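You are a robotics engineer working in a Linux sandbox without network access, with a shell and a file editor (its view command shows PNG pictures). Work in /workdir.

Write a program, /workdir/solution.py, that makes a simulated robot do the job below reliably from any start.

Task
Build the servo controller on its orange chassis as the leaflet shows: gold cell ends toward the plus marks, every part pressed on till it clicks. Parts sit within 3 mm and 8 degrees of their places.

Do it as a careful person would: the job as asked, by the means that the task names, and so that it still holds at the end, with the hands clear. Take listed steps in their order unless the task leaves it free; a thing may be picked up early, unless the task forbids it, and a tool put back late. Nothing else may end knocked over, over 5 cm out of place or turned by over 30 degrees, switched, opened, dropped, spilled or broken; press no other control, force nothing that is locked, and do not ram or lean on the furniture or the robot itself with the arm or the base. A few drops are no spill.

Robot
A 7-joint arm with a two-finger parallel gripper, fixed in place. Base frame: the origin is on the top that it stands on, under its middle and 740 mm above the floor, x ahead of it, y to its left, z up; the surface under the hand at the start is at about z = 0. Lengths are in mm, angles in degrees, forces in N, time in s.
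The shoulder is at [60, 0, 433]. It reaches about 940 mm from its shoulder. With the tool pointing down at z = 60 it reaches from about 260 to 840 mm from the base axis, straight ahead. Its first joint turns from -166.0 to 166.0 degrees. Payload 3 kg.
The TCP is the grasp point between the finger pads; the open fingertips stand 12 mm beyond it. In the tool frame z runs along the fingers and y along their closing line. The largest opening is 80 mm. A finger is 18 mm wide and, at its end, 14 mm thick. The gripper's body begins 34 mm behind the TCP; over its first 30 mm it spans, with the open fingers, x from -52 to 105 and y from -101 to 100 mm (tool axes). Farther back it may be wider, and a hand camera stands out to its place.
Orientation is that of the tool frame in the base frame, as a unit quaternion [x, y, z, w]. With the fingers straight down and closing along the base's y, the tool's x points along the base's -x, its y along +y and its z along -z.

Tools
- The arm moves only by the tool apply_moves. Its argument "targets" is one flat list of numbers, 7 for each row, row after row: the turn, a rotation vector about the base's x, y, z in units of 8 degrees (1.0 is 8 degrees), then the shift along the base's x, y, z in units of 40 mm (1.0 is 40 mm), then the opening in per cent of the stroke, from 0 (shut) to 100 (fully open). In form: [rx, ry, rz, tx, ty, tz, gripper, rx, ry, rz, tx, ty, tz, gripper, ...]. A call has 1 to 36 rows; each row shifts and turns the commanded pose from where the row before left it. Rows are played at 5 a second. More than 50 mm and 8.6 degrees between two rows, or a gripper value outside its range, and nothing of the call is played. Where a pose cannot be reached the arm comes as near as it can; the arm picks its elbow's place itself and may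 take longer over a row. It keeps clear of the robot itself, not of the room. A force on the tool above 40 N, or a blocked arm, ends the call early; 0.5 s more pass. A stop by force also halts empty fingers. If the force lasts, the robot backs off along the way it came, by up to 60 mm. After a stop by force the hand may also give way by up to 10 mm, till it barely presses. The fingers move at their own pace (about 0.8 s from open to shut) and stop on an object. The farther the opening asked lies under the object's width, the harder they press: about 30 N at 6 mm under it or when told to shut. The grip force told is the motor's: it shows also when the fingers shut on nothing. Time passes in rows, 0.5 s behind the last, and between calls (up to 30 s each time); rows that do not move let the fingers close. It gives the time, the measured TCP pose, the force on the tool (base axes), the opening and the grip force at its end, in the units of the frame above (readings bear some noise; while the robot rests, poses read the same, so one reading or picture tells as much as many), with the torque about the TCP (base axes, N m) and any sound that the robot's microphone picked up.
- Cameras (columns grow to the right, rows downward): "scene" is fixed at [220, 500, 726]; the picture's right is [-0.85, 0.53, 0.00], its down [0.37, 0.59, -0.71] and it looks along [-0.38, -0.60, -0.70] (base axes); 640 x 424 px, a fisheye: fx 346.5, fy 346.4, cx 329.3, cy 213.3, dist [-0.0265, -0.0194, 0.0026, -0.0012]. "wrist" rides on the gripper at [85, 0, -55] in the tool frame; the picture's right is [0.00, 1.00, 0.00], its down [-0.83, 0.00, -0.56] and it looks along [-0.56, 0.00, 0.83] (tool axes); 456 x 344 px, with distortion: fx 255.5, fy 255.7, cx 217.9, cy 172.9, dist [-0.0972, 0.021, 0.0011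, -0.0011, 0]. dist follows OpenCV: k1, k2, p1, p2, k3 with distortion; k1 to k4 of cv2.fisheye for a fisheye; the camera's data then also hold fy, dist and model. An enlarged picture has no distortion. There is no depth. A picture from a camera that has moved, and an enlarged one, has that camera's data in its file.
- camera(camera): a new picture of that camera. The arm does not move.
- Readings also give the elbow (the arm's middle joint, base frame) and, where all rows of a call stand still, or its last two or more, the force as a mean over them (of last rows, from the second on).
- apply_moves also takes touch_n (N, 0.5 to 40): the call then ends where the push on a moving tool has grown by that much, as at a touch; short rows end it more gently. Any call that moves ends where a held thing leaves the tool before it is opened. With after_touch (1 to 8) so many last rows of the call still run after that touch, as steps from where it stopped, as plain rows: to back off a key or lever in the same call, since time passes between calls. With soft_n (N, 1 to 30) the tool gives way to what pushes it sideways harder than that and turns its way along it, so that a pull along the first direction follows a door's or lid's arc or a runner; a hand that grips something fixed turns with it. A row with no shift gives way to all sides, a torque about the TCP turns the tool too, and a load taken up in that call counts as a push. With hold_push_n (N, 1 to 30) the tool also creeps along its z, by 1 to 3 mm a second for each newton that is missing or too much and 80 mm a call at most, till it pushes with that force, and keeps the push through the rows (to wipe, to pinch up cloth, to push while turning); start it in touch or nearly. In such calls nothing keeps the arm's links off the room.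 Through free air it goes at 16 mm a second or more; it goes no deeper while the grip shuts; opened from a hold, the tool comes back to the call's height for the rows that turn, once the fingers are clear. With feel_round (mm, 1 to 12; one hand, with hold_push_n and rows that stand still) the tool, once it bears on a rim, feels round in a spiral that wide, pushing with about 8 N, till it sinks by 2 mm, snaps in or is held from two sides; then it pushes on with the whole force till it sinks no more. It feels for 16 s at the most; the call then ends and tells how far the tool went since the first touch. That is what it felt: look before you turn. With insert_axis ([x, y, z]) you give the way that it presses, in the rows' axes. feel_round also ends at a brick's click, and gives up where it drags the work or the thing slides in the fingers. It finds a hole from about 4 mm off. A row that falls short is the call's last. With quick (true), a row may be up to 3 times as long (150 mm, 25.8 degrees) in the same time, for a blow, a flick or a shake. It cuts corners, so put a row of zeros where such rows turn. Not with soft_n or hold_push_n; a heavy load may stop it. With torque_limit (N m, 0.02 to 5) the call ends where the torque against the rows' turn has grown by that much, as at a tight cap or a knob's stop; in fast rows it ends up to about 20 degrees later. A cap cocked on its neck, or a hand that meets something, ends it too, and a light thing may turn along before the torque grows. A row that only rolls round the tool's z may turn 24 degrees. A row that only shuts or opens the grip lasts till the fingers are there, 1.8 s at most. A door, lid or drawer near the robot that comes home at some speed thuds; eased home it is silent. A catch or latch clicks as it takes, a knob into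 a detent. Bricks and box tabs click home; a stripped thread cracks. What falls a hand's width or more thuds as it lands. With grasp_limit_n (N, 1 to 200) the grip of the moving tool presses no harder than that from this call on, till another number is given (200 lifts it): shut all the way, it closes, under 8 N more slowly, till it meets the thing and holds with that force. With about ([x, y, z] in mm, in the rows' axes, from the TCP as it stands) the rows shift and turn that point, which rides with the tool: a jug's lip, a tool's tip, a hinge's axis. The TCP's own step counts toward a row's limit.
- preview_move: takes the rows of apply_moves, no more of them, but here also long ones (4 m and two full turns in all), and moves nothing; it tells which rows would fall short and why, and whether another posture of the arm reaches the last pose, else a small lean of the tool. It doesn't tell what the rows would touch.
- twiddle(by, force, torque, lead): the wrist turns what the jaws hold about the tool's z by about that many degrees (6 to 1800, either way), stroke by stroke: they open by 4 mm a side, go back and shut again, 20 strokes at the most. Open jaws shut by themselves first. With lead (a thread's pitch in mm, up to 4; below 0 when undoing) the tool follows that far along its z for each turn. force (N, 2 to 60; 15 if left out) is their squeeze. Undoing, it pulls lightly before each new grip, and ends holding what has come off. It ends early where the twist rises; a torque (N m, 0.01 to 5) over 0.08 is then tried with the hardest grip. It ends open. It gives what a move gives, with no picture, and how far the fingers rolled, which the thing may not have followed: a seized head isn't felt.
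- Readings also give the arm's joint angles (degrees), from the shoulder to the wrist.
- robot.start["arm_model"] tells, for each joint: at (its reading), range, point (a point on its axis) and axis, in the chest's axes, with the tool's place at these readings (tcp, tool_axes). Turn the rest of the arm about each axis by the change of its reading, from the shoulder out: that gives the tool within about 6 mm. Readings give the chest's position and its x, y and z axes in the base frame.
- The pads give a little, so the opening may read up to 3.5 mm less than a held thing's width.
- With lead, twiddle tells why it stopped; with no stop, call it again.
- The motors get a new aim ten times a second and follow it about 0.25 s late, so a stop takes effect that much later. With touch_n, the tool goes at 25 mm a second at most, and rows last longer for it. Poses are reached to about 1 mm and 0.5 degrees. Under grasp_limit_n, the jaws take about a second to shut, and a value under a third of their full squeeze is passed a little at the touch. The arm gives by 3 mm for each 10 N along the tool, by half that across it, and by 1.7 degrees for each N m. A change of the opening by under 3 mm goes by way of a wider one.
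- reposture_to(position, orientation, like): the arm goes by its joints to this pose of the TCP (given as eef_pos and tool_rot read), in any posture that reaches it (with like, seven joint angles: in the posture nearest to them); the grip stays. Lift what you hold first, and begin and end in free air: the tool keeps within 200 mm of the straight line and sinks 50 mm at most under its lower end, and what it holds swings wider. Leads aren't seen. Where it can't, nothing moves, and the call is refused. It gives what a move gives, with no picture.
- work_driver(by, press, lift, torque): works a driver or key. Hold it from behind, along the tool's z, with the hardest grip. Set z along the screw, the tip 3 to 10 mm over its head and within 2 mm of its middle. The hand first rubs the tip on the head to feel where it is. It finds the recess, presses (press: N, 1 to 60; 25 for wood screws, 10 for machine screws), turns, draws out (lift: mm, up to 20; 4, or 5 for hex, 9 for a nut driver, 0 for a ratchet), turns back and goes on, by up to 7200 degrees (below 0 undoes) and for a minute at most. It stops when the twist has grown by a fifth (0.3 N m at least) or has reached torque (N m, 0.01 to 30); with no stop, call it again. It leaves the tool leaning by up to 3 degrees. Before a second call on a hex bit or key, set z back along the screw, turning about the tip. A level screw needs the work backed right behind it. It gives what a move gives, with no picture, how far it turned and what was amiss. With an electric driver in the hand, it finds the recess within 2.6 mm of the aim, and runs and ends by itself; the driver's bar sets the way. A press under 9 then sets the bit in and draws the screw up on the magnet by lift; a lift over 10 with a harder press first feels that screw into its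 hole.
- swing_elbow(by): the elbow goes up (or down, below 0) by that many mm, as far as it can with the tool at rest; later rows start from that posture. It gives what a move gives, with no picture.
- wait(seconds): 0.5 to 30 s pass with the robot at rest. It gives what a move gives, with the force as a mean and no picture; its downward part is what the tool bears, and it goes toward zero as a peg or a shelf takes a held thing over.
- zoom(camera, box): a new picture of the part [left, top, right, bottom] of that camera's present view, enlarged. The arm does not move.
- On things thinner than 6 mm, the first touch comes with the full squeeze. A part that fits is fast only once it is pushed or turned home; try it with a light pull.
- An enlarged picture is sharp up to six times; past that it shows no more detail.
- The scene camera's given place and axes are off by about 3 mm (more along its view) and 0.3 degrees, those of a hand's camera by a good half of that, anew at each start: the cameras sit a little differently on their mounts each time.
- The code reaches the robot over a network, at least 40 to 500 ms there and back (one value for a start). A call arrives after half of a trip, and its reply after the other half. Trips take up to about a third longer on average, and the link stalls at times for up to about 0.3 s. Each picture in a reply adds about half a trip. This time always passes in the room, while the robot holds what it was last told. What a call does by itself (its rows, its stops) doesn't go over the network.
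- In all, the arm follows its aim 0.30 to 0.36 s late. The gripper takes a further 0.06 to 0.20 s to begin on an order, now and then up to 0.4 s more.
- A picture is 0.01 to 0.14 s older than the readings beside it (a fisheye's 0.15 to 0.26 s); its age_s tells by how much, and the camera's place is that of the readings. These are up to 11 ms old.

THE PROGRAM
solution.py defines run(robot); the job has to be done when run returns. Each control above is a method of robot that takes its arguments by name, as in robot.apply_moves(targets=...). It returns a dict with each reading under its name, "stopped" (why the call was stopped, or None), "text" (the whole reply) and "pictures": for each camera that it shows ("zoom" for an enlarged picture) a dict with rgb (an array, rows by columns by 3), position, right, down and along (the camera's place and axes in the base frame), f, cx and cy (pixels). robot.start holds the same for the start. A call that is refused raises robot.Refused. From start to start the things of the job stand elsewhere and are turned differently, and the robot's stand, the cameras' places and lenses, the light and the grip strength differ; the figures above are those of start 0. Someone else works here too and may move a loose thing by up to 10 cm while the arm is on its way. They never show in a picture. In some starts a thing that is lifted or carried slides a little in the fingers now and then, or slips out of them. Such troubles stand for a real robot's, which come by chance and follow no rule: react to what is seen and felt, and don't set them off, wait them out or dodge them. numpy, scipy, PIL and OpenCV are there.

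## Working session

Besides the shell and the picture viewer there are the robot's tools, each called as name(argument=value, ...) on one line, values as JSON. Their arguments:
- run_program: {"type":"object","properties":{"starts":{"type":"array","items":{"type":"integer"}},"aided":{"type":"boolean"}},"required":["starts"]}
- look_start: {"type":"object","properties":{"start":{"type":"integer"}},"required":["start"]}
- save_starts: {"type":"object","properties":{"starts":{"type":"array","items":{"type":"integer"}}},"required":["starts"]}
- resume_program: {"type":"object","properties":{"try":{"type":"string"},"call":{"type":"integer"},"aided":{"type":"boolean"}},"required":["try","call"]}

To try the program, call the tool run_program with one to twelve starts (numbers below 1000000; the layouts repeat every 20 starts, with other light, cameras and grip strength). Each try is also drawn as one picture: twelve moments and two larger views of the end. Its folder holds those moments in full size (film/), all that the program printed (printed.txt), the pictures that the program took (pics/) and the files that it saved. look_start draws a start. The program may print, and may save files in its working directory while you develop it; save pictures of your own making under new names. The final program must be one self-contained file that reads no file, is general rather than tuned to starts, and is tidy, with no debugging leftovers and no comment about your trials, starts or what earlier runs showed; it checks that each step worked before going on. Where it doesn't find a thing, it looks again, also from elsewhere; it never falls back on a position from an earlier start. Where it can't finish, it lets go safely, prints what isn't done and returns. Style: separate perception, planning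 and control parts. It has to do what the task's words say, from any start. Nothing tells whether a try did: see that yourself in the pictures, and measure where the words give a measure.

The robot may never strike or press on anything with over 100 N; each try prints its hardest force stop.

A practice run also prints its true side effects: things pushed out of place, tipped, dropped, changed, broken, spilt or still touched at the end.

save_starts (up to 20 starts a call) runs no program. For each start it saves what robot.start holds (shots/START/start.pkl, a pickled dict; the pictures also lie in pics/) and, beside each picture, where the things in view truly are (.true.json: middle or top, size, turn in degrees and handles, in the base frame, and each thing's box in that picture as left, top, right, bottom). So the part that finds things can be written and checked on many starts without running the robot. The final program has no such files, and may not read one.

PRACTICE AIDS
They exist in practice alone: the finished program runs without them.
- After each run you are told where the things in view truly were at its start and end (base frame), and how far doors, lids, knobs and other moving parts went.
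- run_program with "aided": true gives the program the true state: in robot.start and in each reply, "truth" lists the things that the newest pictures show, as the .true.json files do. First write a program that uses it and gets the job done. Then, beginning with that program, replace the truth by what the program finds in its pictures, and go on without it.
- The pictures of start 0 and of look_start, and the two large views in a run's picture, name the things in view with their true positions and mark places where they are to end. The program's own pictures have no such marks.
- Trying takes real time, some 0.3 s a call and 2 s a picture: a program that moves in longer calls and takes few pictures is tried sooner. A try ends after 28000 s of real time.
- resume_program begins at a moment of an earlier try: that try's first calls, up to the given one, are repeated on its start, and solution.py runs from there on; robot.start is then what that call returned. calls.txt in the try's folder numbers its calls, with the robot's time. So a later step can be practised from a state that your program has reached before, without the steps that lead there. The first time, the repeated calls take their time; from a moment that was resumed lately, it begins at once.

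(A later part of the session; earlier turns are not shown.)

```bash
cd /workdir; ls; wc -l src/*; cat src/g_job.py
```

```text
__pycache__
brief.sh
build.sh
dbrief.sh
dev
m_scene.png
pics
res.sh
runs
shots
solution.py
src
src_bak1
src_bak2
src_bak3
src_bak4
src_bak5
src_bak6
src_bak7
start0
   161 src/a_geometry.py
    97 src/b_kit.py
   133 src/b_shapes.py
   251 src/c_search.py
   212 src/c_vision.py
   146 src/c_world.py
   188 src/d_arm.py
   332 src/e_plan.py
   125 src/f_control.py
   422 src/g_job.py
  2067 total


# ======================================================================================
# Control: the job
# ======================================================================================

BEARINGS = (0, -40, -80, 40, 80)
LINE_UP = 18.0
TRIES = 16
FEELERS = 24


class Scout:
    """Moves the camera about to learn where things are."""

    def __init__(self, arm, bench):
        self.arm, self.bench = arm, bench

    def look_from(self, options, target, room):
        """A picture from the best of the (cost, tool pose) options, or None if the arm gets to none of them."""
        try:
            self.arm.travel(plan_look(options, target, room, self.arm.posture), room)
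        except Trouble as trouble:
            print(f'Could not look at {np.round(target[:2])}: {trouble}')
            return None
        return self.arm.look()

    def look_at(self, target, distance, yaw, lean, room):
        """A picture of the target from above, with the hand turned by about the yaw and leaning by about this much."""
        return self.look_from([(abs(turn) + abs(pitch - lean), aimed_at(target, distance, yaw + turn, pitch))
                               for turn in (0, 20, -20, 40, -40) for pitch in (0, 22, 40)], target, room)

    def overlook(self, bearing, radius, room):
        """A picture of the bench in this direction, from high up."""
        target = carry(pose((60, 0, 0), bearing), (radius, 0, 0))
        return self.look_from([(abs(turn) / 3 + (30 - pitch), aimed_at(target, 520, bearing + turn, pitch))
                               for turn in (0, 30, -30, 60, -60) for pitch in (30, 20, 8)], target, room)

    def survey(self):
        """Sweep over the bench, keeping above everything and over wood that has been seen, and find the chassis."""
        bench, best = self.bench, (LIKELY, None)
        self.arm.move(shifted(self.arm.aim, z=max(330 - self.arm.aim[2, 3], 0)))
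        bench.views.append(self.arm.look())
        for offset, radius in ((0, 340), (15, 420), (-15, 260)):
            for bearing in BEARINGS:
                bench.map_out()
                view = self.overlook(bearing + offset, radius, bench.room() + all_below(275))
                if view is not None:
                    bench.views.append(view)
                    for spot in blobs(view, CHASSIS) if best[0] < 0.75 else []:
                        best = max(best, locate(view, CHASSIS, spot), key=score_of)
            if best[1] is not None:
                bench.chassis = best[1]
                bench.map_out()
                bench.find_leaflet()
                bench.map_out()
                return
        raise Trouble('the chassis was not found')

    def measure_chassis(self):
        """Look at the chassis from all round, for its exact place, the camera's mount and the plus marks."""
        bench, views = self.bench, []
        for turn in range(0, 360, 45):
            distance, lean = (150, 0) if turn % 90 else (260, 40)
            middle = carry(bench.chassis, (0, -10, PLATE_TOP))
            views += filter(None, [self.look_at(middle, distance, heading(bench.chassis) + turn, lean, bench.room())])
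        if len(views) < 4:
            raise Trouble('the chassis could not be seen from enough sides')
        bench.chassis, self.arm.mount = calibrate(CHASSIS, bench.chassis, views, self.arm.mount)
        log('chassis', bench.chassis[:3, 3], heading(bench.chassis), (self.arm.mount - TOOL_TO_CAMERA)[:3, 3], turn_between(TOOL_TO_CAMERA, self.arm.mount), len(views), [round(likeness(v, CHASSIS, bench.chassis), 2) for v in views])  # DEV
        if np.median([likeness(view, CHASSIS, bench.chassis) for view in views]) < LIKELY:
            raise Trouble('the chassis does not look as it should')
        for cell in (part for part in bench.parts if part.shape is CELL):
            if plus_end(views, bench.chassis, cell.seat[0, 3]) < 0:
                cell.seat = cell.seat @ pose(yaw=180)

    def scan(self, search):
        """Enlarge each patch of the last picture that may be one of the parts searched for."""
        zooms = []
        for shape, spot in search.leads(self.arm.wide):
            span = max(0.7 * shape.size.max(), 30)
            view = next((old for at, size, old in zooms if size == span and norm((at - spot)[:2]) < 0.35 * span), None)
            if view is None:
                view = self.arm.zoom(spot + CUBE * (span, span, 10))
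                zooms.append((spot, span, view))
            search.judge(view, shape, spot)

    def take_stock(self):
        """Find the loose parts and the cell rest."""
        bench, rest = self.bench, Part('cell rest', CELL_REST)
        search = Search(bench.parts + [rest], bench.assembly(fine=True), OWN_BODY + bench.leaflet + bench.walls)
        for bearing in (0, -35, -70, 35, 70):
            view = self.overlook(bearing, 330, bench.room())
            if view is not None:
                bench.views.append(view)
                self.scan(search)
        for thing, sighting in search.best(LIKELY):
            thing.place = sighting.place
            log('found', thing.name, round(sighting.score, 2), thing.place[:2, 3], round(heading(thing.place)), truth(thing, thing.place))  # DEV
        if rest.place is not None:
            bench.cell_rest = CELL_REST.boxes.at(rest.place)
        for part in (part for part in bench.parts if part.place is not None):
            part.place = bench.settled(part.shape, part.place)
        bench.map_out()
        keep_map(bench)  # DEV

    def dump(self):  # DEV
        self.arm.move(opening=80, rests=3); self.arm.look(); log('TRUTH', [(t['name'], carry(inv(self.bench.chassis), t['centre']), t['tilt']) for t in (W[0].truth or []) if not any(p.place is not None and norm(carry(p.place, p.shape.middle) - t['centre']) < 4 for p in self.bench.parts) and norm(carry(inv(self.bench.chassis), t['centre'])) < 300 and 'rest' not in t['name'] and 'leaf' not in t['name'] and 'chassis' not in t['name']])  # DEV
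  # DEV
    def sweep(self, part, room):
        """Pictures (None if one fails) round where a part was last seen, of all the bench, then from other sides."""
        yaw = heading(self.arm.tool) + 180
        nearby = [] if part.last_seen is None else [part.last_seen[:3, 3] * (1, 1, 0)]
        for near, turn in itertools.product(nearby, (0, 90)):
            yield self.look_at(near, 330 + turn, yaw + turn, 30, room)
        for radius, bearing in itertools.product((300, 520), (0, -45, -90, 45, 90)):
            yield self.overlook(bearing + CHANCE.uniform(-15, 15), radius + CHANCE.uniform(-50, 50), room)
        for near, turn in itertools.product(nearby, (0, 90, 180, 270)):
            yield self.look_at(near, 300, yaw + turn, 0, room)

    def inspect(self, part, spot, room):
        """Look at a spot from all round; returns the likeness and the pose of the part's best fit there."""
        bench, shape, views, yaw = self.bench, part.shape, [], heading(self.arm.tool) + 180
        for turn, lean in ((0, 0), (90, 40), (120, 0), (240, 0)):
            if self.look_at(spot, 230 + shape.size.max(), yaw + turn, lean, room):
                views.append(self.arm.zoom(spot + CUBE * (shape.size.max() / 2 + 20)))
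                views[-1].screens = bench.screens(part, spot)
                bench.mute_known(views[-1], shape)
        seeds = [T for T in (bench.chassis @ part.seat, part.last_seen)
                 if T is not None and norm(carry(T, shape.middle) - spot) < 25 + shape.size.max() / 2]
        keep_inspection(part, spot, bench, len(views))  # DEV
        return fit_freely(views, shape, spot, seeds) if len(views) > 1 else (0.0, None)

    def seek(self, part):
        """Find a part anew, however and wherever it lies. The longer that takes, the weaker the leads it follows."""
        bench, shape, visited, best = self.bench, part.shape, [], (0.0, None)
        room = bench.room() + all_below(70 + shape.size.max() / 3)
        above = [] if part.last_seen is None else [carry(part.last_seen, shape.middle) + 20 * UP]
        leads = [bench.lead(part, 0.6, np.r_[point[:2], shape.size.min() / 2], point) for point in above]
        for bar, view in itertools.zip_longest(np.linspace(0.55, 0.2, 20), self.sweep(part, room)):
            if view is not None:
                bench.mute_known(view, shape)
                leads += [bench.lead(part, *patch, view.camera[:3, 3]) for patch in new_patches(view, shape)]
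            leads = [lead for lead in leads if all(norm(lead[1] - at) > 14 + shape.size.max() / 3 for at in visited)]
            strength, spot = max(leads, key=lambda lead: lead[0], default=(0, None))
            log('  seek', part.name, [(round(float(s), 2), p.round()) for s, p in sorted(leads, key=lambda l: -l[0])[:3]])  # DEV
            if strength > bar:
                visited.append(spot)
                fit = self.inspect(part, spot, room)
                if fit[1] is not None: log('  inspect', round(fit[0], 2), carry(fit[1], shape.middle), 'tilt', round(tilt(fit[1])), truth(part, fit[1]), 'cpu', clock())  # DEV
                best = max(best, fit, key=score_of)
            if best[0] > 0.53 + 0.35 * bar:
                bench.note(part, bench.settled(shape, shape.levelled(shape.unrolled(best[1]), 5)))
                return bench.map_out()


@dataclass
class Hold:
    """A part in the fingers, with the pose that it rested in, the tool's pose in the part's frame, and the opening."""
    part: Part
    rest: np.ndarray
    grasp: np.ndarray
    width: float

    @property
    def load(self):
        return self.part.shape.bounds.at(inv(self.grasp))


class Fitter:
    """Takes the parts and presses them on."""

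    def __init__(self, arm, bench, scout):
        self.arm, self.bench, self.scout, self.hold = arm, bench, scout, None

    def fit(self, part):
        """Get one part on, trying again after a mishap; after every second one, the part is looked for afresh."""
        failures = 0
        for attempt in range(TRIES):
            try:
                if attempt:
                    self.recover()
                if failures >= 2 and not part.fitted:
                    self.bench.note(part, None)
                failures %= 2
                if part.fitted or self.advance(part):
                    return self.mend()
            except self.arm.mishaps as trouble:
                print(f'Trouble with the {part.name}: {trouble}.')
                failures += 1
        raise Trouble(f'the {part.name} would not go on')

    def advance(self, part):
        """Take the next step with a part: find it, free it, set it upright or seat it; tells whether it is on."""
        arm, bench, lost = self.arm, self.bench, [other for other in self.bench.parts if other.place is None]
        for other in lost:
            self.scout.seek(other)
        if part.place is None:
            raise Trouble('it was not found')
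        if part in lost and bench.in_seat(part) and not arm.pops:
            return self.press_on(part)
        grips = next_grasps(part, part.place, bench, arm.posture)
        if not grips and tilt(part.place) < TOPPLE:
            raise Trouble('the hand cannot get to its seat')
        picks = plan_pick(part, part.place, grips, bench, arm.posture) if not 8 < tilt(part.place) < TOPPLE else []
        if not picks:
            self.fetch(part)
        elif self.take(part, picks):
            return self.seat(part) if tilt(self.hold.rest) < TOPPLE else self.park()

    def retire(self):
        """End with empty fingers, well above the work."""
        arm = self.arm
        try:
            self.recover()
        except arm.mishaps:
            if self.hold:
                arm.move(shifted(arm.aim, z=-arm.aim[2, 3]), step=10, touch_n=3)
                arm.move(opening=arm.width + RELEASE, rests=2)
        arm.move(shifted(arm.aim, z=max(180 - arm.aim[2, 3], 0)), step=12)

    def recover(self):
        """Rise clear of the work and set down what the fingers still hold; what does not come along is left."""
        arm, hold, began = self.arm, self.hold, self.arm.tool
        above = shifted(arm.aim, z=max(150 - arm.aim[2, 3], 0))
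        risen = arm.move(above, step=12, rests=4)
        if hold and (not risen or arm.width < hold.width - 4):
            print(f'The {hold.part.name} is no longer in the fingers.')
            hold.part.last_seen, self.hold = began @ inv(hold.grasp), None
            arm.move(opening=hold.width + RELEASE, rests=2)
            arm.move(above, step=12)
            self.scout.dump()  # DEV
        elif hold:
            self.park()

    def study(self, part, slack=6.0):
        """A new enlarged picture of a part."""
        self.arm.look()
        view = self.arm.zoom(carry(part.place, part.shape.middle + (part.shape.size / 2 + slack) * CUBE))
        view.screens = self.bench.screens(part, part.place[:3, 3])
        return view

    def close_in(self, part, strokes):
        """Come down over the part, looking twice; returns the tool's poses down to the grip, or None if it moved."""
        arm, bench, planned = self.arm, self.bench, part.place
        stroke = arm.travel(strokes, bench.room())
        arm.go(stroke.poses[0], stroke.opening)
        views = [self.study(part, 12)]
        score, place = relocate(views[0], part.shape, planned)
        log(' hover', round(score, 2), round(stroke.cost), round(stroke.opening), arm.posture.round(), truth(part, planned))  # DEV
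        if score < 0.5:
            print(f'The {part.name} is not where it was.')
            return bench.note(part, None)
        bench.note(part, place)
        if apart(part.place, planned) > 8 or norm(turn_between(planned, part.place)) > 12:
            return bench.map_out()
        run = inv(planned) @ stroke.poses
        arm.go(part.place @ run[2], touch_n=6)
        views.append(self.study(part))
        place = refine(part.shape, part.place, views, (2, 1.5, 1, 0.6), (0, 1, 2, 5))
        log('  z', (place - part.place)[:3, 3], round(likeness(views[1], part.shape, place), 2))  # DEV
        place = refine(part.shape, bench.settled(part.shape, place), views, (1.5, 1, 0.6))
        if likeness(views[1], part.shape, place) < 0.5 and views[1].unscreened(carry(place, part.shape.middle))[0]:
            arm.go(stroke.poses[0])
            return bench.note(part, place if score > GOOD else None)
        part.place = place
        return place @ run

    def take(self, part, strokes):
        """Go down to the part, grip it and lift it; tells whether it was still there to be taken."""
        arm, poses = self.arm, self.close_in(part, strokes)
        if poses is None:
            return False
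        opening = arm.opening
        if not (arm.move(poses[-2], touch_n=6) and arm.move(poses[-1], step=3, touch_n=4)):
            arm.move(poses[-2])
            arm.move(poses[0])
            raise Trouble('the fingers met something')
        arm.move(opening=0, rests=3, grasp_limit_n=6)
        arm.move(rests=3, grasp_limit_n=200)
        part.place = squeezed(part.shape, part.place, arm.tool)[0]
        view = self.study(part)
        place = squeezed(part.shape, relocate(view, part.shape, part.place, (0, 1))[1], view.tool)[0]
        log('  shut', arm.width, (arm.tool - arm.aim)[:3, 3], (place - part.place)[:3, 3], turn_between(part.place, place), round(likeness(view, part.shape, place), 2), truth(part, place, arm.tool), 'in tool', (inv(view.tool) @ place)[:3, 3], round(heading(inv(view.tool) @ place), 1))  # DEV
        if arm.width < 0.6 * part.shape.size.min() and arm.width < part.width - 4:
            arm.move(opening=opening, rests=2)
            arm.move(poses[-2])
            arm.move(poses[0])
            raise Trouble('the fingers shut on nothing')
        self.hold = Hold(part, place, inv(place) @ view.tool, arm.width)
        self.bench.note(part, None)
        arm.go(poses[-2], step=6)
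        arm.go(poses[0])
        arm.clicks = 0
        return True

    def check_hold(self):
        if self.arm.width < self.hold.width - 4:
            raise Trouble('the fingers have shut')

    def park(self, keep_off=Boxes()):
        """Set the held part down on a free spot."""
        arm, hold = self.arm, self.hold
        strokes, _ = plan_parking(hold.part, hold.grasp, hold.rest, self.bench, arm.posture, keep_off)
        stroke = arm.travel(strokes, self.bench.room(), hold.load)
        log(' park at', stroke.target[:2, 3], 'lean', round(np.degrees(np.arccos(-0.99999 * stroke.poses[-1][2, 2]))))  # DEV
        self.check_hold()
        if arm.move(stroke.poses[-2], touch_n=3):
            arm.move(shifted(stroke.poses[-1], z=-3), step=1.5, touch_n=2.5)
        self.let_go(12)
        self.bench.note(hold.part, stroke.target)
        arm.go(shifted(arm.aim, z=12))
        arm.go(stroke.poses[0])
        self.mend()
        if tilt(hold.rest) > 8:
            self.bench.note(hold.part, None)

    def let_go(self, by):
        self.check_hold()
        self.hold = None
        self.arm.move(opening=self.arm.width + by, rests=2)

    def fetch(self, part, keep_off=Boxes(), depth=2):
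        """Move a part to a spot from which it can be taken to its seat; or first one that is in its way."""
        picks = plan_fetch(part, self.bench, self.arm.posture, keep_off)
        if not picks and not depth:
            raise Trouble('there is no room to take it')
        if not picks:
            other, needed = in_the_way(part, self.bench, self.arm.posture)
            print(f'The {other.name} is in the way of the {part.name}.')
            self.fetch(other, keep_off + needed, depth - 1)
        elif self.take(part, picks):
            self.park(keep_off)

    def seat(self, part):
        """Lower the held part into its seat, let go of it there, and press it on."""
        arm, bench, hold = self.arm, self.bench, self.hold
        centred = hold.grasp @ pose((0, carry(inv(hold.grasp), part.tip)[1], 0))
        stroke = arm.travel(plan_seating(part, centred, part.drop + 0.5, bench, arm.posture), bench.room(), hold.load)
        log(' seat', round(stroke.cost), arm.posture.round(), 'centred by', (inv(hold.grasp) @ centred)[:3, 3])  # DEV
        goal = stroke.target @ centred
        arm.go(shifted(goal, z=LINE_UP), touch_n=4)
        self.find_way_in(part, goal)
        self.let_go(RELEASE + 1)
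        bench.note(part, stroke.target)
        arm.go(shifted(arm.aim, z=20), step=7)
        arm.go(shifted(goal, z=HOVER))
        return self.press_on(part)

    def find_way_in(self, part, goal):
        """Lower the held part till it is just over its seat; where it meets a rim, lift it and try beside that."""
        arm, hole = self.arm, Hole()
        for _ in range(FEELERS):
            down = arm.ease_down(goal[2, 3] + part.drop, part.drag)
            self.check_hold()
            if arm.pops and not arm.clicks:
                raise Trouble('another part has popped off')
            if down:
                log('  in   ', (inv(goal) @ arm.tool)[:3, 3], arm.force @ goal[:3, :3])  # DEV
                return
            log('  touch', (inv(goal) @ arm.tool)[:3, 3], arm.force @ goal[:3, :3])  # DEV
            hole.missed((arm.tool - goal)[:2, 3], arm.force[:2])
            above = arm.tool[2, 3] - goal[2, 3] + 2
            arm.go(shifted(arm.aim, z=goal[2, 3] + above - arm.aim[2, 3]))
            arm.go(shifted(goal, *hole.likeliest(), above), rests=2)
        raise Trouble('it found no way in')

    def press_on(self, part):
        """Press a part that lies in its seat till it clicks, unless it has done so."""
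        if not self.arm.clicks:
            self.press(part)
        if not self.arm.clicks:
            raise Trouble('it did not click')
        part.place = nearest_alike(part.shape, self.bench.chassis @ part.seat, part.place)
        part.fitted, self.arm.clicks = True, 0
        return True

    def mend(self):
        """If parts were heard to pop off, press the fitted ones till as many have clicked; the board twice."""
        arm, fitted = self.arm, [part for part in self.bench.parts if part.fitted]
        for part in fitted + fitted[:1]:
            if arm.pops > 0:
                arm.clicks = 0
                self.press(part)
                arm.pops -= arm.clicks
        arm.pops = arm.clicks = 0

    def press(self, part):
        """Press on a part with the shut fingertips; gently, as a hard push near an end of the board levers that off."""
        arm, strokes = self.arm, plan_press(part, self.bench, self.arm.posture)
        if not strokes:
            return
        arm.go(opening=0)
        stroke = arm.travel(strokes, self.bench.room())
        arm.go(shifted(stroke.poses[-1], z=14), touch_n=4)
        arm.move(shifted(stroke.poses[-1], z=4), step=1, rests=2, touch_n=2)
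        arm.ease_down(stroke.poses[-1][2, 3] - 7, part.drag + 2)
        log('  press', part.name, (arm.tool - stroke.poses[-1])[:3, 3], arm.force, arm.clicks)  # DEV
        arm.go(stroke.poses[0])


def run(robot):
    robot = Watched(robot)  # DEV
    arm = Arm(robot)
    bench = Bench(arm.tool[:2, 3], robot.start['pictures']['scene']['position'])
    arm, bench = resumed(robot, arm, bench)  # DEV
    scout = Scout(arm, bench)
    fitter = Fitter(arm, bench, scout)
    try:
        if bench.chassis is None: scout.survey(); scout.measure_chassis(); scout.take_stock()  # DEV
        scout.survey()  # FINAL
        scout.measure_chassis()  # FINAL
        scout.take_stock()  # FINAL
        for part in bench.parts:
            if part.fitted: continue  # DEV
            checkpoint(part, arm, bench)  # DEV
            fitter.fit(part)
    except arm.mishaps as trouble:
        print(f'Giving up: {trouble}.')
    fitter.retire()
    left = [part.name for part in bench.parts if not part.fitted]
    print(f'Not fitted: {", ".join(left)}.' if left else 'The servo controller is built.')
```

```bash
cd /workdir; cat src/f_control.py src/e_plan.py
```

```text
# ======================================================================================
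# Control: the arm and its camera
# ======================================================================================

class Arm:
    """The robot's controls, with the pose that it was last told (aim) and what it reads.

    The mishaps are what may end a step early: a failed check, a refused call, or a fit with nothing to work on.
    """

    def __init__(self, robot):
        self.robot, self.opening, self.mount = robot, 80.0, TOOL_TO_CAMERA
        self.clicks, self.pops, self.camera_biases, self.balance = 0, 0, [], WhiteBalance()
        self.mishaps = (Trouble, robot.Refused, ValueError, IndexError)
        self.note(robot.start)
        self.aim = self.tool

    def note(self, reply):
        self.tool = pose(reply['eef_pos'])
        self.tool[:3, :3] = Rotation.from_quat(reply['tool_rot']).as_matrix()
        self.posture, self.width = np.array(reply['joint angles'], float), reply['gripper_width']
        self.force = np.array(reply.get('mean force', reply['wrist_force']), float)
        return self.listen(reply)

    def listen(self, reply):
        """Count the parts that were heard to snap on, and those that popped off."""
        self.clicks += len(re.findall('snap|click', str(reply.get('heard'))))
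        self.pops += len(re.findall('pop', str(reply.get('heard'))))
        if reply.get('heard') or reply.get('stopped'): log('    call', W[0].calls, reply.get('heard'), str(reply.get('stopped'))[:100], self.force)  # DEV
        return reply

    def move(self, T=None, opening=None, step=25.0, rests=0, **options):
        """Go straight to T, by step mm a row, and rest there; tells whether nothing stopped the arm."""
        start, T = self.aim, self.aim if T is None else T
        self.opening = self.opening if opening is None else min(opening, 80.0)
        shift, turn, grip = T[:3, 3] - start[:3, 3], turn_between(start, T), self.opening / 0.8
        count = int(np.clip(np.ceil(max(norm(shift) / step, norm(turn) / 5)), 1, 36 - rests))
        rows = [*turn / 8 / count, *shift / 40 / count, grip] * count + [0, 0, 0, 0, 0, 0, grip] * rests
        reply = self.note(self.robot.apply_moves(targets=[float(x) for x in rows], **options))
        self.aim = T
        if "on the row's line" in str(reply['stopped']):
            share = np.clip(dot(self.tool[:3, 3] - start[:3, 3], shift) / max(shift @ shift, 1e-6), 0, 1)
            self.aim = shifted(T, *(share - 1) * shift)
        elif reply['stopped'] or 'hold_push_n' in options or apart(self.tool, T) > 4 + 0.35 * norm(self.force):
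            log('    short', (self.tool - T)[:3, 3], self.force)  # DEV
            self.aim = self.tool
            return False
        return not reply['stopped']

    def go(self, T=None, opening=None, **options):
        """A move that nothing should stop."""
        if not self.move(T, opening, **options):
            raise Trouble('the arm was stopped on its way')

    def ease_down(self, level, most):
        """Step down to this level or till something clicks; tells whether the tool bore less than most newtons."""
        unloaded = self.force[2]
        while self.tool[2, 3] > level + 0.5 and not self.clicks:
            before, heard = self.force[2] - unloaded, self.clicks  # DEV
            if self.force[2] - unloaded > most or self.aim[2, 3] < level - 0.4 * most - 2:
                return False
            if not self.move(shifted(self.aim, z=-0.9), rests=2):
                return False
            if self.clicks != heard: log('   force before/after', round(before, 1), self.force, 'z', round(self.tool[2, 3] - level, 1))  # DEV
        return True

    def swing(self, goal, longest=70.0):
        """Go to a posture on the straight way in joint space, in legs short enough for the robot to keep to it."""
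        change = abs(goal - self.posture) * (1, 1, 1, 1, 1, 1, 0.55)
        for q in np.linspace(self.posture, goal, int(change.max() / longest) + 2)[1:]:
            T = link_frames(q)[0, 7]
            try:
                reply = self.note(self.robot.reposture_to(
                    position=T[:3, 3].tolist(), orientation=Rotation.from_matrix(T[:3, :3]).as_quat().tolist(),
                    like=q.tolist()))
            except self.robot.Refused:
                log('REFUSED', round(longest), self.posture, q, str(sys.exc_info()[1])[:150], self.width)  # DEV
                if longest > 10:
                    self.swing(q, longest / 3)
                elif not self.move(T):
                    raise Trouble('the arm found no way')
                continue
            self.aim = self.tool if reply['stopped'] else T
            if reply['stopped']:
                raise Trouble(f'the arm was stopped: {reply["stopped"]}')
            if abs(q - self.posture).max() > 10: log('DEV', q, self.posture)  # DEV

    def travel(self, strokes, room, load=Boxes()):
        """Go to where the first of the strokes that can be got to begins, and return that stroke."""
        for stroke, loft in zip(itertools.cycle(strokes), (50, 80, 120, 160)):
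            if not len(load.frames) and self.opening > stroke.opening + 3:
                self.move(opening=stroke.opening)
            way = plan_way(self.posture, stroke.posture, HAND_BODY + fingers(self.width) + load, room, loft)
            if way is not None:
                for posture in way:
                    self.swing(posture)
                if apart(self.aim, stroke.poses[0]) < 15:
                    return stroke
        raise Trouble('there is no clear way for the arm')

    def look(self):
        """A new picture. The camera's told pose is quieter than the tool's reading; its steady bias is taken out."""
        picture = self.listen(self.robot.camera(camera='wrist'))['pictures']['wrist']
        told = pose(picture['position'])
        told[:3, :3] = Rotation.from_matrix(np.c_[picture['right'], picture['down'], picture['along']]).as_matrix()
        tool = told @ inv(TOOL_TO_CAMERA)
        self.camera_biases.append([*(told - self.tool @ TOOL_TO_CAMERA)[:3, 3], *turn_between(self.tool, tool)])
        bias = np.mean(self.camera_biases, axis=0)
        tool = pose(told[:3, 3]) @ twist(-bias) @ pose(-told[:3, 3]) @ tool
        self.balance.learn(picture['rgb'])
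        self.wide = View(picture, tool, self.mount, self.width, self.balance.cast)
        keep(picture, self)  # DEV
        return self.wide

    def zoom(self, points):
        """An enlarged picture round these points, from where the last look was taken."""
        size = np.array([self.wide.width, self.wide.height], float)
        pixels = np.clip(self.wide.project(points), 0, size)
        half = size / 2 * np.clip(((np.ptp(pixels, axis=0) + 8) / size).max(), 1 / 6, 1)
        middle = np.clip((pixels.min(0) + pixels.max(0)) / 2, half, size - half)
        reply = self.listen(self.robot.zoom(camera='wrist', box=np.r_[middle - half, middle + half].tolist()))
        keep(reply['pictures']['zoom'], self)  # DEV
        return View(reply['pictures']['zoom'], self.wide.tool, self.mount, self.width, self.balance.cast)


# ======================================================================================
# Planning: where to look from, how to take a part, and where to put it
# ======================================================================================

HOVER = 75.0
RELEASE = 5.0
TOPPLE = 26.0
RISES = (0, 1.5, 4, 6.5, 9.4)
LEANS = (0, 5, -5, 10, -10, 20, -20, 30, -30)


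@dataclass
class Stroke:
    """Tool poses on a straight run down to the last one, the opening to come with, and the posture to begin in."""
    poses: np.ndarray
    opening: float
    cost: float
    target: np.ndarray = None
    posture: np.ndarray = None


def cheapest(strokes, room, near, load=Boxes(), wanted=5):
    """The strokes that the arm can make, the best first; near is the posture that it comes from."""
    found = []
    for stroke in sorted(strokes, key=lambda stroke: stroke.cost):
        q, ease = stroke_postures(stroke.poses, HAND_BODY + fingers(stroke.opening) + load, room)
        if len(q):
            costs = stroke.cost + 0.12 * joint_distance(q, near) + 50 * (1 - ease)
            found.append(Stroke(stroke.poses, stroke.opening, costs.min(), stroke.target, q[costs.argmin()]))
        if len(found) == wanted:
            break
    return sorted(found, key=lambda stroke: stroke.cost)


def tightness(body_room, finger_room):
    return 1.5 * np.maximum(12 - body_room, 0) + 4 * np.maximum(3 - finger_room, 0)


def body_room(poses, room):
    """How much further than it must the hand's body is from everything, at each pose."""
    return np.minimum(HAND_BODY.gap(poses, PEDESTAL, 20) - 5, HAND_BODY.gap(poses, room + BENCH, 20) - 3)


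def clear_stroke(poses, opening, width, room, cost, target=None, snug=1.2):
    """A list with the stroke if the hand has room for it, dearer where that is tight; else an empty list."""
    poses, claws = np.array(poses), fingers(opening, width)
    spare = min(body_room(poses, room).min(), claws.gap(poses, PEDESTAL, 20).min() - 6)
    if spare < 0 or (finger_room := claws.gap(poses, room, 10).min() - snug) < 0:
        return []
    too_close = (HAND_BODY + claws).gap(poses[0], PEDESTAL, 20)[0] < 12
    return [] if too_close else [Stroke(poses, opening, cost + tightness(spare, finger_room), target)]


def run_in(T, plumb=1.0):
    """The poses by which the tool comes down to T: along its own axis, and at the last plumb, in this share."""
    above = pose(np.multiply.outer(12 * plumb, UP)) @ T @ pose(np.multiply.outer(12 * (plumb - 1), UP))
    return np.array([above @ pose(-back * UP) for back in (HOVER - 12, 40, 20, 0)] + [T])


def aimed_at(target, distance, yaw, pitch):
    """The tool pose that has the target in the middle of the camera's picture."""
    T = downward((0, 0, 0), yaw, pitch)
    camera = T @ TOOL_TO_CAMERA
    return shifted(T, *(target - distance * camera[:3, 2] - camera[:3, 3]))


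def plan_look(options, target, room, near):
    """The best ones of the (cost, tool pose) options from which the target can be seen."""
    hand, now = HAND_BODY + fingers(80), link_frames(near)[0, 7]
    gaps = hand.gap(np.array([T for _, T in options]), room + PEDESTAL + BENCH, 40)
    strokes = [Stroke(T[None], 80, cost + 0.05 * norm(turn_between(now, T))) for (cost, T), gap in zip(options, gaps)
               if gap > 25 and not OWN_BODY.hide(target, (T @ TOOL_TO_CAMERA)[:3, 3], -8)[0]]
    return cheapest(strokes, room, near)


def alike_turns(shape):
    """The turns about its upright axis that leave a shape as it was."""
    return [pose(yaw=yaw) for yaw in np.arange(0, 360, shape.period or 22.5)]


def nearest_alike(shape, T, wanted):
    """Of the poses in which the shape looks as it does at T, the one that is turned least from the wanted one."""
    return min((T @ turn for turn in alike_turns(shape)), key=lambda alike: norm(turn_between(alike, wanted)))


def grasp_at(tip, yaw, pitch):
    """The tool pose whose fingertips reach down to the tip, when it leans by the pitch about its closing line."""
    return downward(tip + np.multiply.outer(9 * abs(np.sin(np.radians(pitch))), UP), yaw, pitch) @ pose(-FINGERTIP * UP)


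def squeezed(shape, place, tools):
    """The poses of a shape once the pads have shut on it with the tool at these poses, and how far that turns it."""
    line, middle = tools[..., :3, 1], carry(place, shape.handle_middle)
    local = line @ place[:3, :3]
    if shape.axis is None:
        face = local * (abs(local) == abs(local).max(-1, keepdims=True))
    else:
        end = np.multiply.outer(local @ shape.axis, shape.axis)
        face = np.where(norm(end, axis=-1, keepdims=True) > 0.7, end, local - end)
    about = np.cross(unit(face) @ place[:3, :3].T, line)
    turn = np.degrees(np.arcsin(np.minimum(norm(about, axis=-1, keepdims=True), 1)))
    centred = middle + line * dot(tools[..., :3, 3] - middle, line)[..., None]
    return twist(np.concatenate([centred, turn * unit(about)], -1)) @ pose(-middle) @ place, turn[..., 0]


def grasps(part):
    """(cost, tool pose in the part's frame) for its own grip, leant and raised as far as it holds; the best first."""
    flips, options = (0, 180) if part.shape.period == 360 else (0,), []
    for aside, rise, flip, pitch in itertools.product(part.asides, RISES, flips, LEANS):
        G = grasp_at(np.add(part.tip, (aside, 0, rise)), part.across + flip, pitch)
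        bite = part.shape.handle[:, 2].max() - carry(G, FINGERTIP * UP)[2]
        if bite > 3.4 and (gap := HAND_BODY.gap(G, part.shape.boxes)[0]) > 6:
            options.append((abs(pitch) + abs(aside) + 4 * rise + max(20 - gap, 0) + 5 * max(6 - bite, 0), G))
    return sorted(options, key=lambda option: option[0])


def openings(width):
    return [(0, min(width + 15, 80)), (8, width + 8)]


def plan_seating(part, grasp, drop, bench, near):
    """Strokes that take a part, held by this grasp, straight down to the drop above its seat."""
    room, strokes = bench.room(part, fine=True), []
    for turn in alike_turns(part.shape):
        seat = bench.chassis @ part.seat @ turn
        poses = [shifted(seat @ grasp, z=z) for z in (HOVER, 50, 25, drop)]
        strokes += clear_stroke(poses, part.width + RELEASE, part.width, room, 0, seat, snug=0.2)
    return cheapest(strokes, bench.room(part), near, part.shape.bounds.at(inv(grasp)), 3)


def plan_press(part, bench, near):
    """Strokes that bring the shut fingertips straight down on the first of a part's tops that they can get to."""
    room, now = bench.room(part, fine=True) + part.shape.boxes.at(shifted(part.place, z=-1.5)), link_frames(near)[0, 7]
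    for top in part.tops:
        strokes = []
        for yaw, pitch in itertools.product(range(0, 360, 45), (0, 10, -10, 20, -20)):
            T = part.place @ grasp_at(carry(pose(top, yaw), (-9 * np.sign(pitch), 0, 0)), yaw, pitch)
            cost = 2 * abs(pitch) + 0.1 * norm(turn_between(now, T))
            strokes += clear_stroke([shifted(T, z=z) for z in (HOVER - 15, 30, 0)], 0, 0, room, cost, snug=0.2)
        if strokes := cheapest(strokes, bench.room(), near, wanted=3):
            return strokes
    return []


class Hole:
    """Where the way into a seat may lie, as chances on a grid round the place where it was thought to be."""
    OFFSETS = np.stack(np.meshgrid(*[np.arange(-4, 4.1, 0.2)] * 2), -1)

    def __init__(self):
        squares = dot(self.OFFSETS, self.OFFSETS)
        self.chances = np.exp(-squares / (2 * 0.5 ** 2)) + 0.06 * np.exp(-squares / (2 * 1.3 ** 2))

    def missed(self, offset, push):
        """The part stood on the rim at this offset. A sideways push from the rim's edge points to the way in."""
        self.chances *= 1 - 0.85 * np.exp(-(norm(self.OFFSETS - offset, axis=-1) / 0.7) ** 4)
        self.chances *= 1.2 + np.tanh(dot(self.OFFSETS - offset, unit(push)) * max(norm(push) - 0.8, 0))

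    def likeliest(self):
        return self.OFFSETS.reshape(-1, 2)[cv2.GaussianBlur(self.chances, (0, 0), 2).argmax()]


def seating_grasps(part, bench, near):
    """(cost, tool pose in the part's frame) for the best grasps by which the part can be taken to its seat."""
    found = []
    for cost, G in grasps(part):
        found += [(cost + seating.cost, G) for seating in plan_seating(part, G, part.drop - 0.8, bench, near)[:1]]
        if len(found) == 8:
            break
    return sorted(found, key=lambda option: option[0])


def off_bench(tools):
    return (HAND_BODY.lowest(tools) > 3.5) & (fingers(30).lowest(tools) > 1.8)


def righted(shape, rest, grasp):
    """The rest turned about the closing line toward upright, if the bench leaves the hand room; else as it is."""
    turns = np.arange(-90, 91, 3)
    rests = shape.lowered(rest @ grasp @ pose(pitch=turns) @ inv(grasp))
    useful = off_bench(rests @ grasp) & ((tilt(rests) < TOPPLE) | (abs(turns) >= 75))
    return min([rest, *rests[useful]], key=lambda T: round(tilt(T) / 2))


def turning_grasps(shape, place):
    """(cost, tool pose in the part's frame) for grasps by which a fallen part can be turned toward upright."""
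    rest, options = shape.lowered(place), []
    middle = carry(rest, shape.handle_middle)
    for quarter in range(0, 360, 90 if shape.period or tilt(rest) < 150 else 30):
        along = rest @ pose(yaw=quarter + 90)
        for pitch in (-33, -28, 40, 46, 51) if abs(along[2, 0]) < 0.2 else ():
            yaw, found = heading(along) - 90, []
            for back, height in itertools.product(range(-14, 15, 2), (2.2, 4, 7, 11)):
                tool = grasp_at(carry(pose((*middle[:2], height), yaw), (back, 0, 0)), yaw, pitch)
                G = inv(rest) @ tool
                if off_bench(tool)[0] and (bite := -PADS.gap(G, shape.core, 10)[0]) > 0:
                    gain = tilt(rest) - tilt(righted(shape, rest, G))
                    if gain > 20:
                        found.append((2 * (min(tilt(rest), 90) - gain) + 6 * max(7 - bite, 0) + 0.3 * abs(back), G))
            options += sorted(found, key=lambda option: option[0])[:2]
    return sorted(options, key=lambda option: option[0])


def next_grasps(part, place, bench, near):
    """The grasps that get a part on from this place: to its seat if it is upright, else toward upright."""
    return seating_grasps(part, bench, near) if tilt(place) < TOPPLE else turning_grasps(part.shape, place)


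def plan_pick(part, place, grips, bench, near):
    """Strokes that take the part from this place by one of the grips; the camera had better see it."""
    room, found, upright = bench.room(part, fine=True), [], tilt(place) < TOPPLE
    for cost, G in grips:
        if found and found[0].cost < cost + 10:
            break
        width, strokes = part.width if upright else np.ptp(part.shape.handle @ G[:3, 1]), []
        for tool in (place @ turn @ G for turn in (alike_turns(part.shape) if upright else [pose()])):
            hidden = room.hide(carry(place, part.shape.middle), (tool @ TOOL_TO_CAMERA)[:3, 3])[0]
            for extra, opening in openings(width):
                strokes += clear_stroke(run_in(tool), opening, width, room, cost + extra + 30 * hidden)
        found = sorted(found + cheapest(strokes, room, near), key=lambda stroke: stroke.cost)
    return found


def rate_grasps(shape, place, room, knobs):
    """Runs, openings, widths and costs for rows of (yaw, pitch, shift back, shift aside, height, play, plumb)."""
    yaw, pitch, back, aside, height, play, plumb = knobs.T
    handle, middle = carry(place, shape.handle), carry(place, shape.handle_middle)
    tips = pose((*middle[:2], handle[:, 2].min()), yaw) @ pose(np.c_[back, aside, height])
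    runs = run_in(grasp_at(tips[:, :3, 3], yaw, pitch), plumb)
    tools, line, (held, turn) = runs[-1], runs[-1, :, :3, 1], squeezed(shape, place, runs[-1])
    opening = 2 * abs(line @ handle.T - dot(line, tools[:, :3, 3])[:, None]).max(1) + play
    width = np.ptp(np.einsum('ni,nij->nj', line, held[:, :3, :3]) @ shape.handle.T, axis=1)
    pads = [T @ pose(yaw=side) @ pose(np.outer(span / 2, (0, 1, 0))) for side in (0, 180)
            for T, span in ((runs[-2], opening), (tools, opening), (tools, (opening + width) / 2), (tools, width))]
    finger_room = finger(0, 0).gap(pads, room + shape.beside_handle.at(place), 6).reshape(8, -1).min(0) - 1.3
    spare = body_room(runs[-3:], room + shape.boxes.at(place)).reshape(3, -1).min(0) - 0.1
    free = (shape.core.gap(runs[-3:] @ inv(tools) @ held, room, 5).reshape(3, -1).min(0)
            - min(shape.core.gap(place, room, 5)[0] - 2.5 * (tilt(place) > 3), 1.5))
    bite = -PADS.gap(inv(held) @ tools, shape.core, 10)
    faults = np.maximum(-np.array([finger_room, spare, free, bite, 80 - opening]), 0).sum(0)
    cost = (0.5 * abs(pitch) + turn * shape.size.max() / 16 + 0.5 * abs(back) + 2.5 * abs(aside) + 0.1 * width
            + 0.5 * height + 6 * np.maximum(5 - bite, 0) + 15 - play + 5 * (1 - plumb) + tightness(spare, finger_room))
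    return runs.swapaxes(0, 1), opening, width, cost + 1000 * (faults > 0) + 100 * faults


def rough_picks(part, room, near):
    """Strokes that take the part as it lies by any grasp.

    In each sector of yaw and pitch a random walk seeks the best grasp. If none is good, the best third of the walks
    go on, three times each.
    """
    shape, reach, nearby = part.shape, part.shape.core.halves.max() + 8, room.around(part.place[:3, 3], 260)
    start = heading(part.place @ pose(pitch=90 * (abs(part.place[2, 0]) > 0.7)))
    knobs = np.array([(start + yaw, pitch, 0, 0, 4, 12, 1)
                      for yaw in range(0, 360, 15) for pitch in (-29, -14, 0, 14, 27, 38, 48)])
    sectors = knobs * (1, 1, 0, 0, 0, 0, 0)
    low, high = sectors + (-10, -9, -reach, -9, 2, 6, 0), sectors + (10, 9, reach, 9, 25, 15, 1)
    costs, picks = rate_grasps(shape, part.place, nearby, knobs)[3], []
    for widest, good_enough in ((0.4, 70), (0.2, 100), (0.1, 130), (0.06, 0)):
        for spread in np.geomspace(widest, widest / 6, 35):
            steps = CHANCE.normal(size=knobs.shape) * (CHANCE.random(knobs.shape) < 0.5)
            trial = np.clip(knobs + spread * (high - low) * steps, low, high)
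            trial_costs = rate_grasps(shape, part.place, nearby, trial)[3]
            knobs, costs = np.where((trial_costs < costs)[:, None], trial, knobs), np.minimum(trial_costs, costs)
        strokes = [stroke for poses, opening, width, cost in zip(*rate_grasps(shape, part.place, nearby, knobs))
                   if cost < 1000 for stroke in clear_stroke(poses, opening, width, room, cost)]
        picks = sorted(picks + cheapest(strokes, room, near), key=lambda stroke: stroke.cost)
        if picks and picks[0].cost < good_enough:
            break
        best = np.repeat(costs.argsort()[:len(costs) // 3], 3)
        knobs, low, high, costs = knobs[best], low[best], high[best], costs[best]
    return picks


def in_the_way(part, bench, near):
    """The loose part that most keeps the hand from this one, and the room that the hand needs."""
    others = [other for other in bench.parts if other is not part and not other.fitted and other.place is not None]
    for pick in rough_picks(part, bench.fixtures() + bench.assembly(fine=True), near)[:1] if others else []:
        swept = sum(((HAND_BODY + fingers(pick.opening)).at(T) for T in pick.poses), Boxes())
        return min(others, key=lambda other: other.shape.bounds.gap(other.place, swept)[0]), swept
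    raise Trouble('there is no room to take it')


def free_spots(part, bench, around, keep_off):
    """Spots on the bare bench with room for the part and the fingers round it, the best first."""
    bare = bench.wood[::4, ::4]
    spots = GRID[::4, ::4][bare]
    radius = norm(spots - (60, 0, 0), axis=1)
    room = bench.room(part) + OWN_BODY + keep_off
    spare = np.minimum(room.distance(spots + (0, 0, 5), 300) - part.shape.size.max() / 2 - 22,
                       room.distance(spots + (0, 0, 130), 300) - 95)
    edge = cv2.distanceTransform(bench.wood.astype(np.uint8), cv2.DIST_L2, 3)[::4, ::4][bare] * GRID_STEP
    cost = (0.3 * norm(spots - around, axis=1) + 0.5 * abs(radius - 390) + 2 * np.maximum(40 - spare, 0)
            + np.maximum(80 - edge, 0))
    chosen = []
    for spot in spots[cost.argsort()][(spare > 0)[cost.argsort()]]:
        if len(chosen) < 5 and all(norm(spot - other) > 70 for other in chosen):
            chosen.append(spot)
    return chosen


def plan_setting_down(part, grasp, rest, spot, bench, near):
    """Strokes that set the held part down on the spot, resting as given and turned any way."""
    shape, room, strokes = part.shape, bench.room(part), []
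    rest = shape.lowered(shifted(rest, *-carry(rest, shape.middle)))
    for place in pose(spot, np.arange(0, 360, 30)) @ rest:
        strokes += clear_stroke(run_in(place @ grasp), 80, 0, room, 0, shape.lowered(shape.levelled(place, TOPPLE)))
    return cheapest(strokes, room, near, shape.bounds.at(inv(grasp)), 12)


def plan_parking(part, grasp, rest, bench, near, keep_off):
    """Strokes that set the held part on a free spot, righted if it can be, and whether it is easy to take there."""
    rest, fallback = righted(part.shape, rest, grasp), []
    grips = next_grasps(part, rest, bench, near)[:3]
    for spot in free_spots(part, bench, link_frames(near)[0, 7, :3, 3] * (1, 1, 0), keep_off):
        puts = plan_setting_down(part, grasp, rest, spot, bench, near)
        handy = (put for put in puts if plan_pick(part, put.target, grips, bench, put.posture))
        if good := list(itertools.islice(handy, 2)):
            return good, True
        fallback = fallback or puts
    return fallback, False


def plan_fetch(part, bench, near, keep_off):
    """Strokes that take the part with any grasp by which it can be set down where it is easy to take again."""
    picks = rough_picks(part, bench.room(part, fine=True), near)
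    for pick in picks[:3]:
        held = squeezed(part.shape, part.place, pick.poses[-1])[0]
        if plan_parking(part, inv(held) @ pick.poses[-1], held, bench, pick.posture, keep_off)[1]:
            return [pick]
    return picks
```

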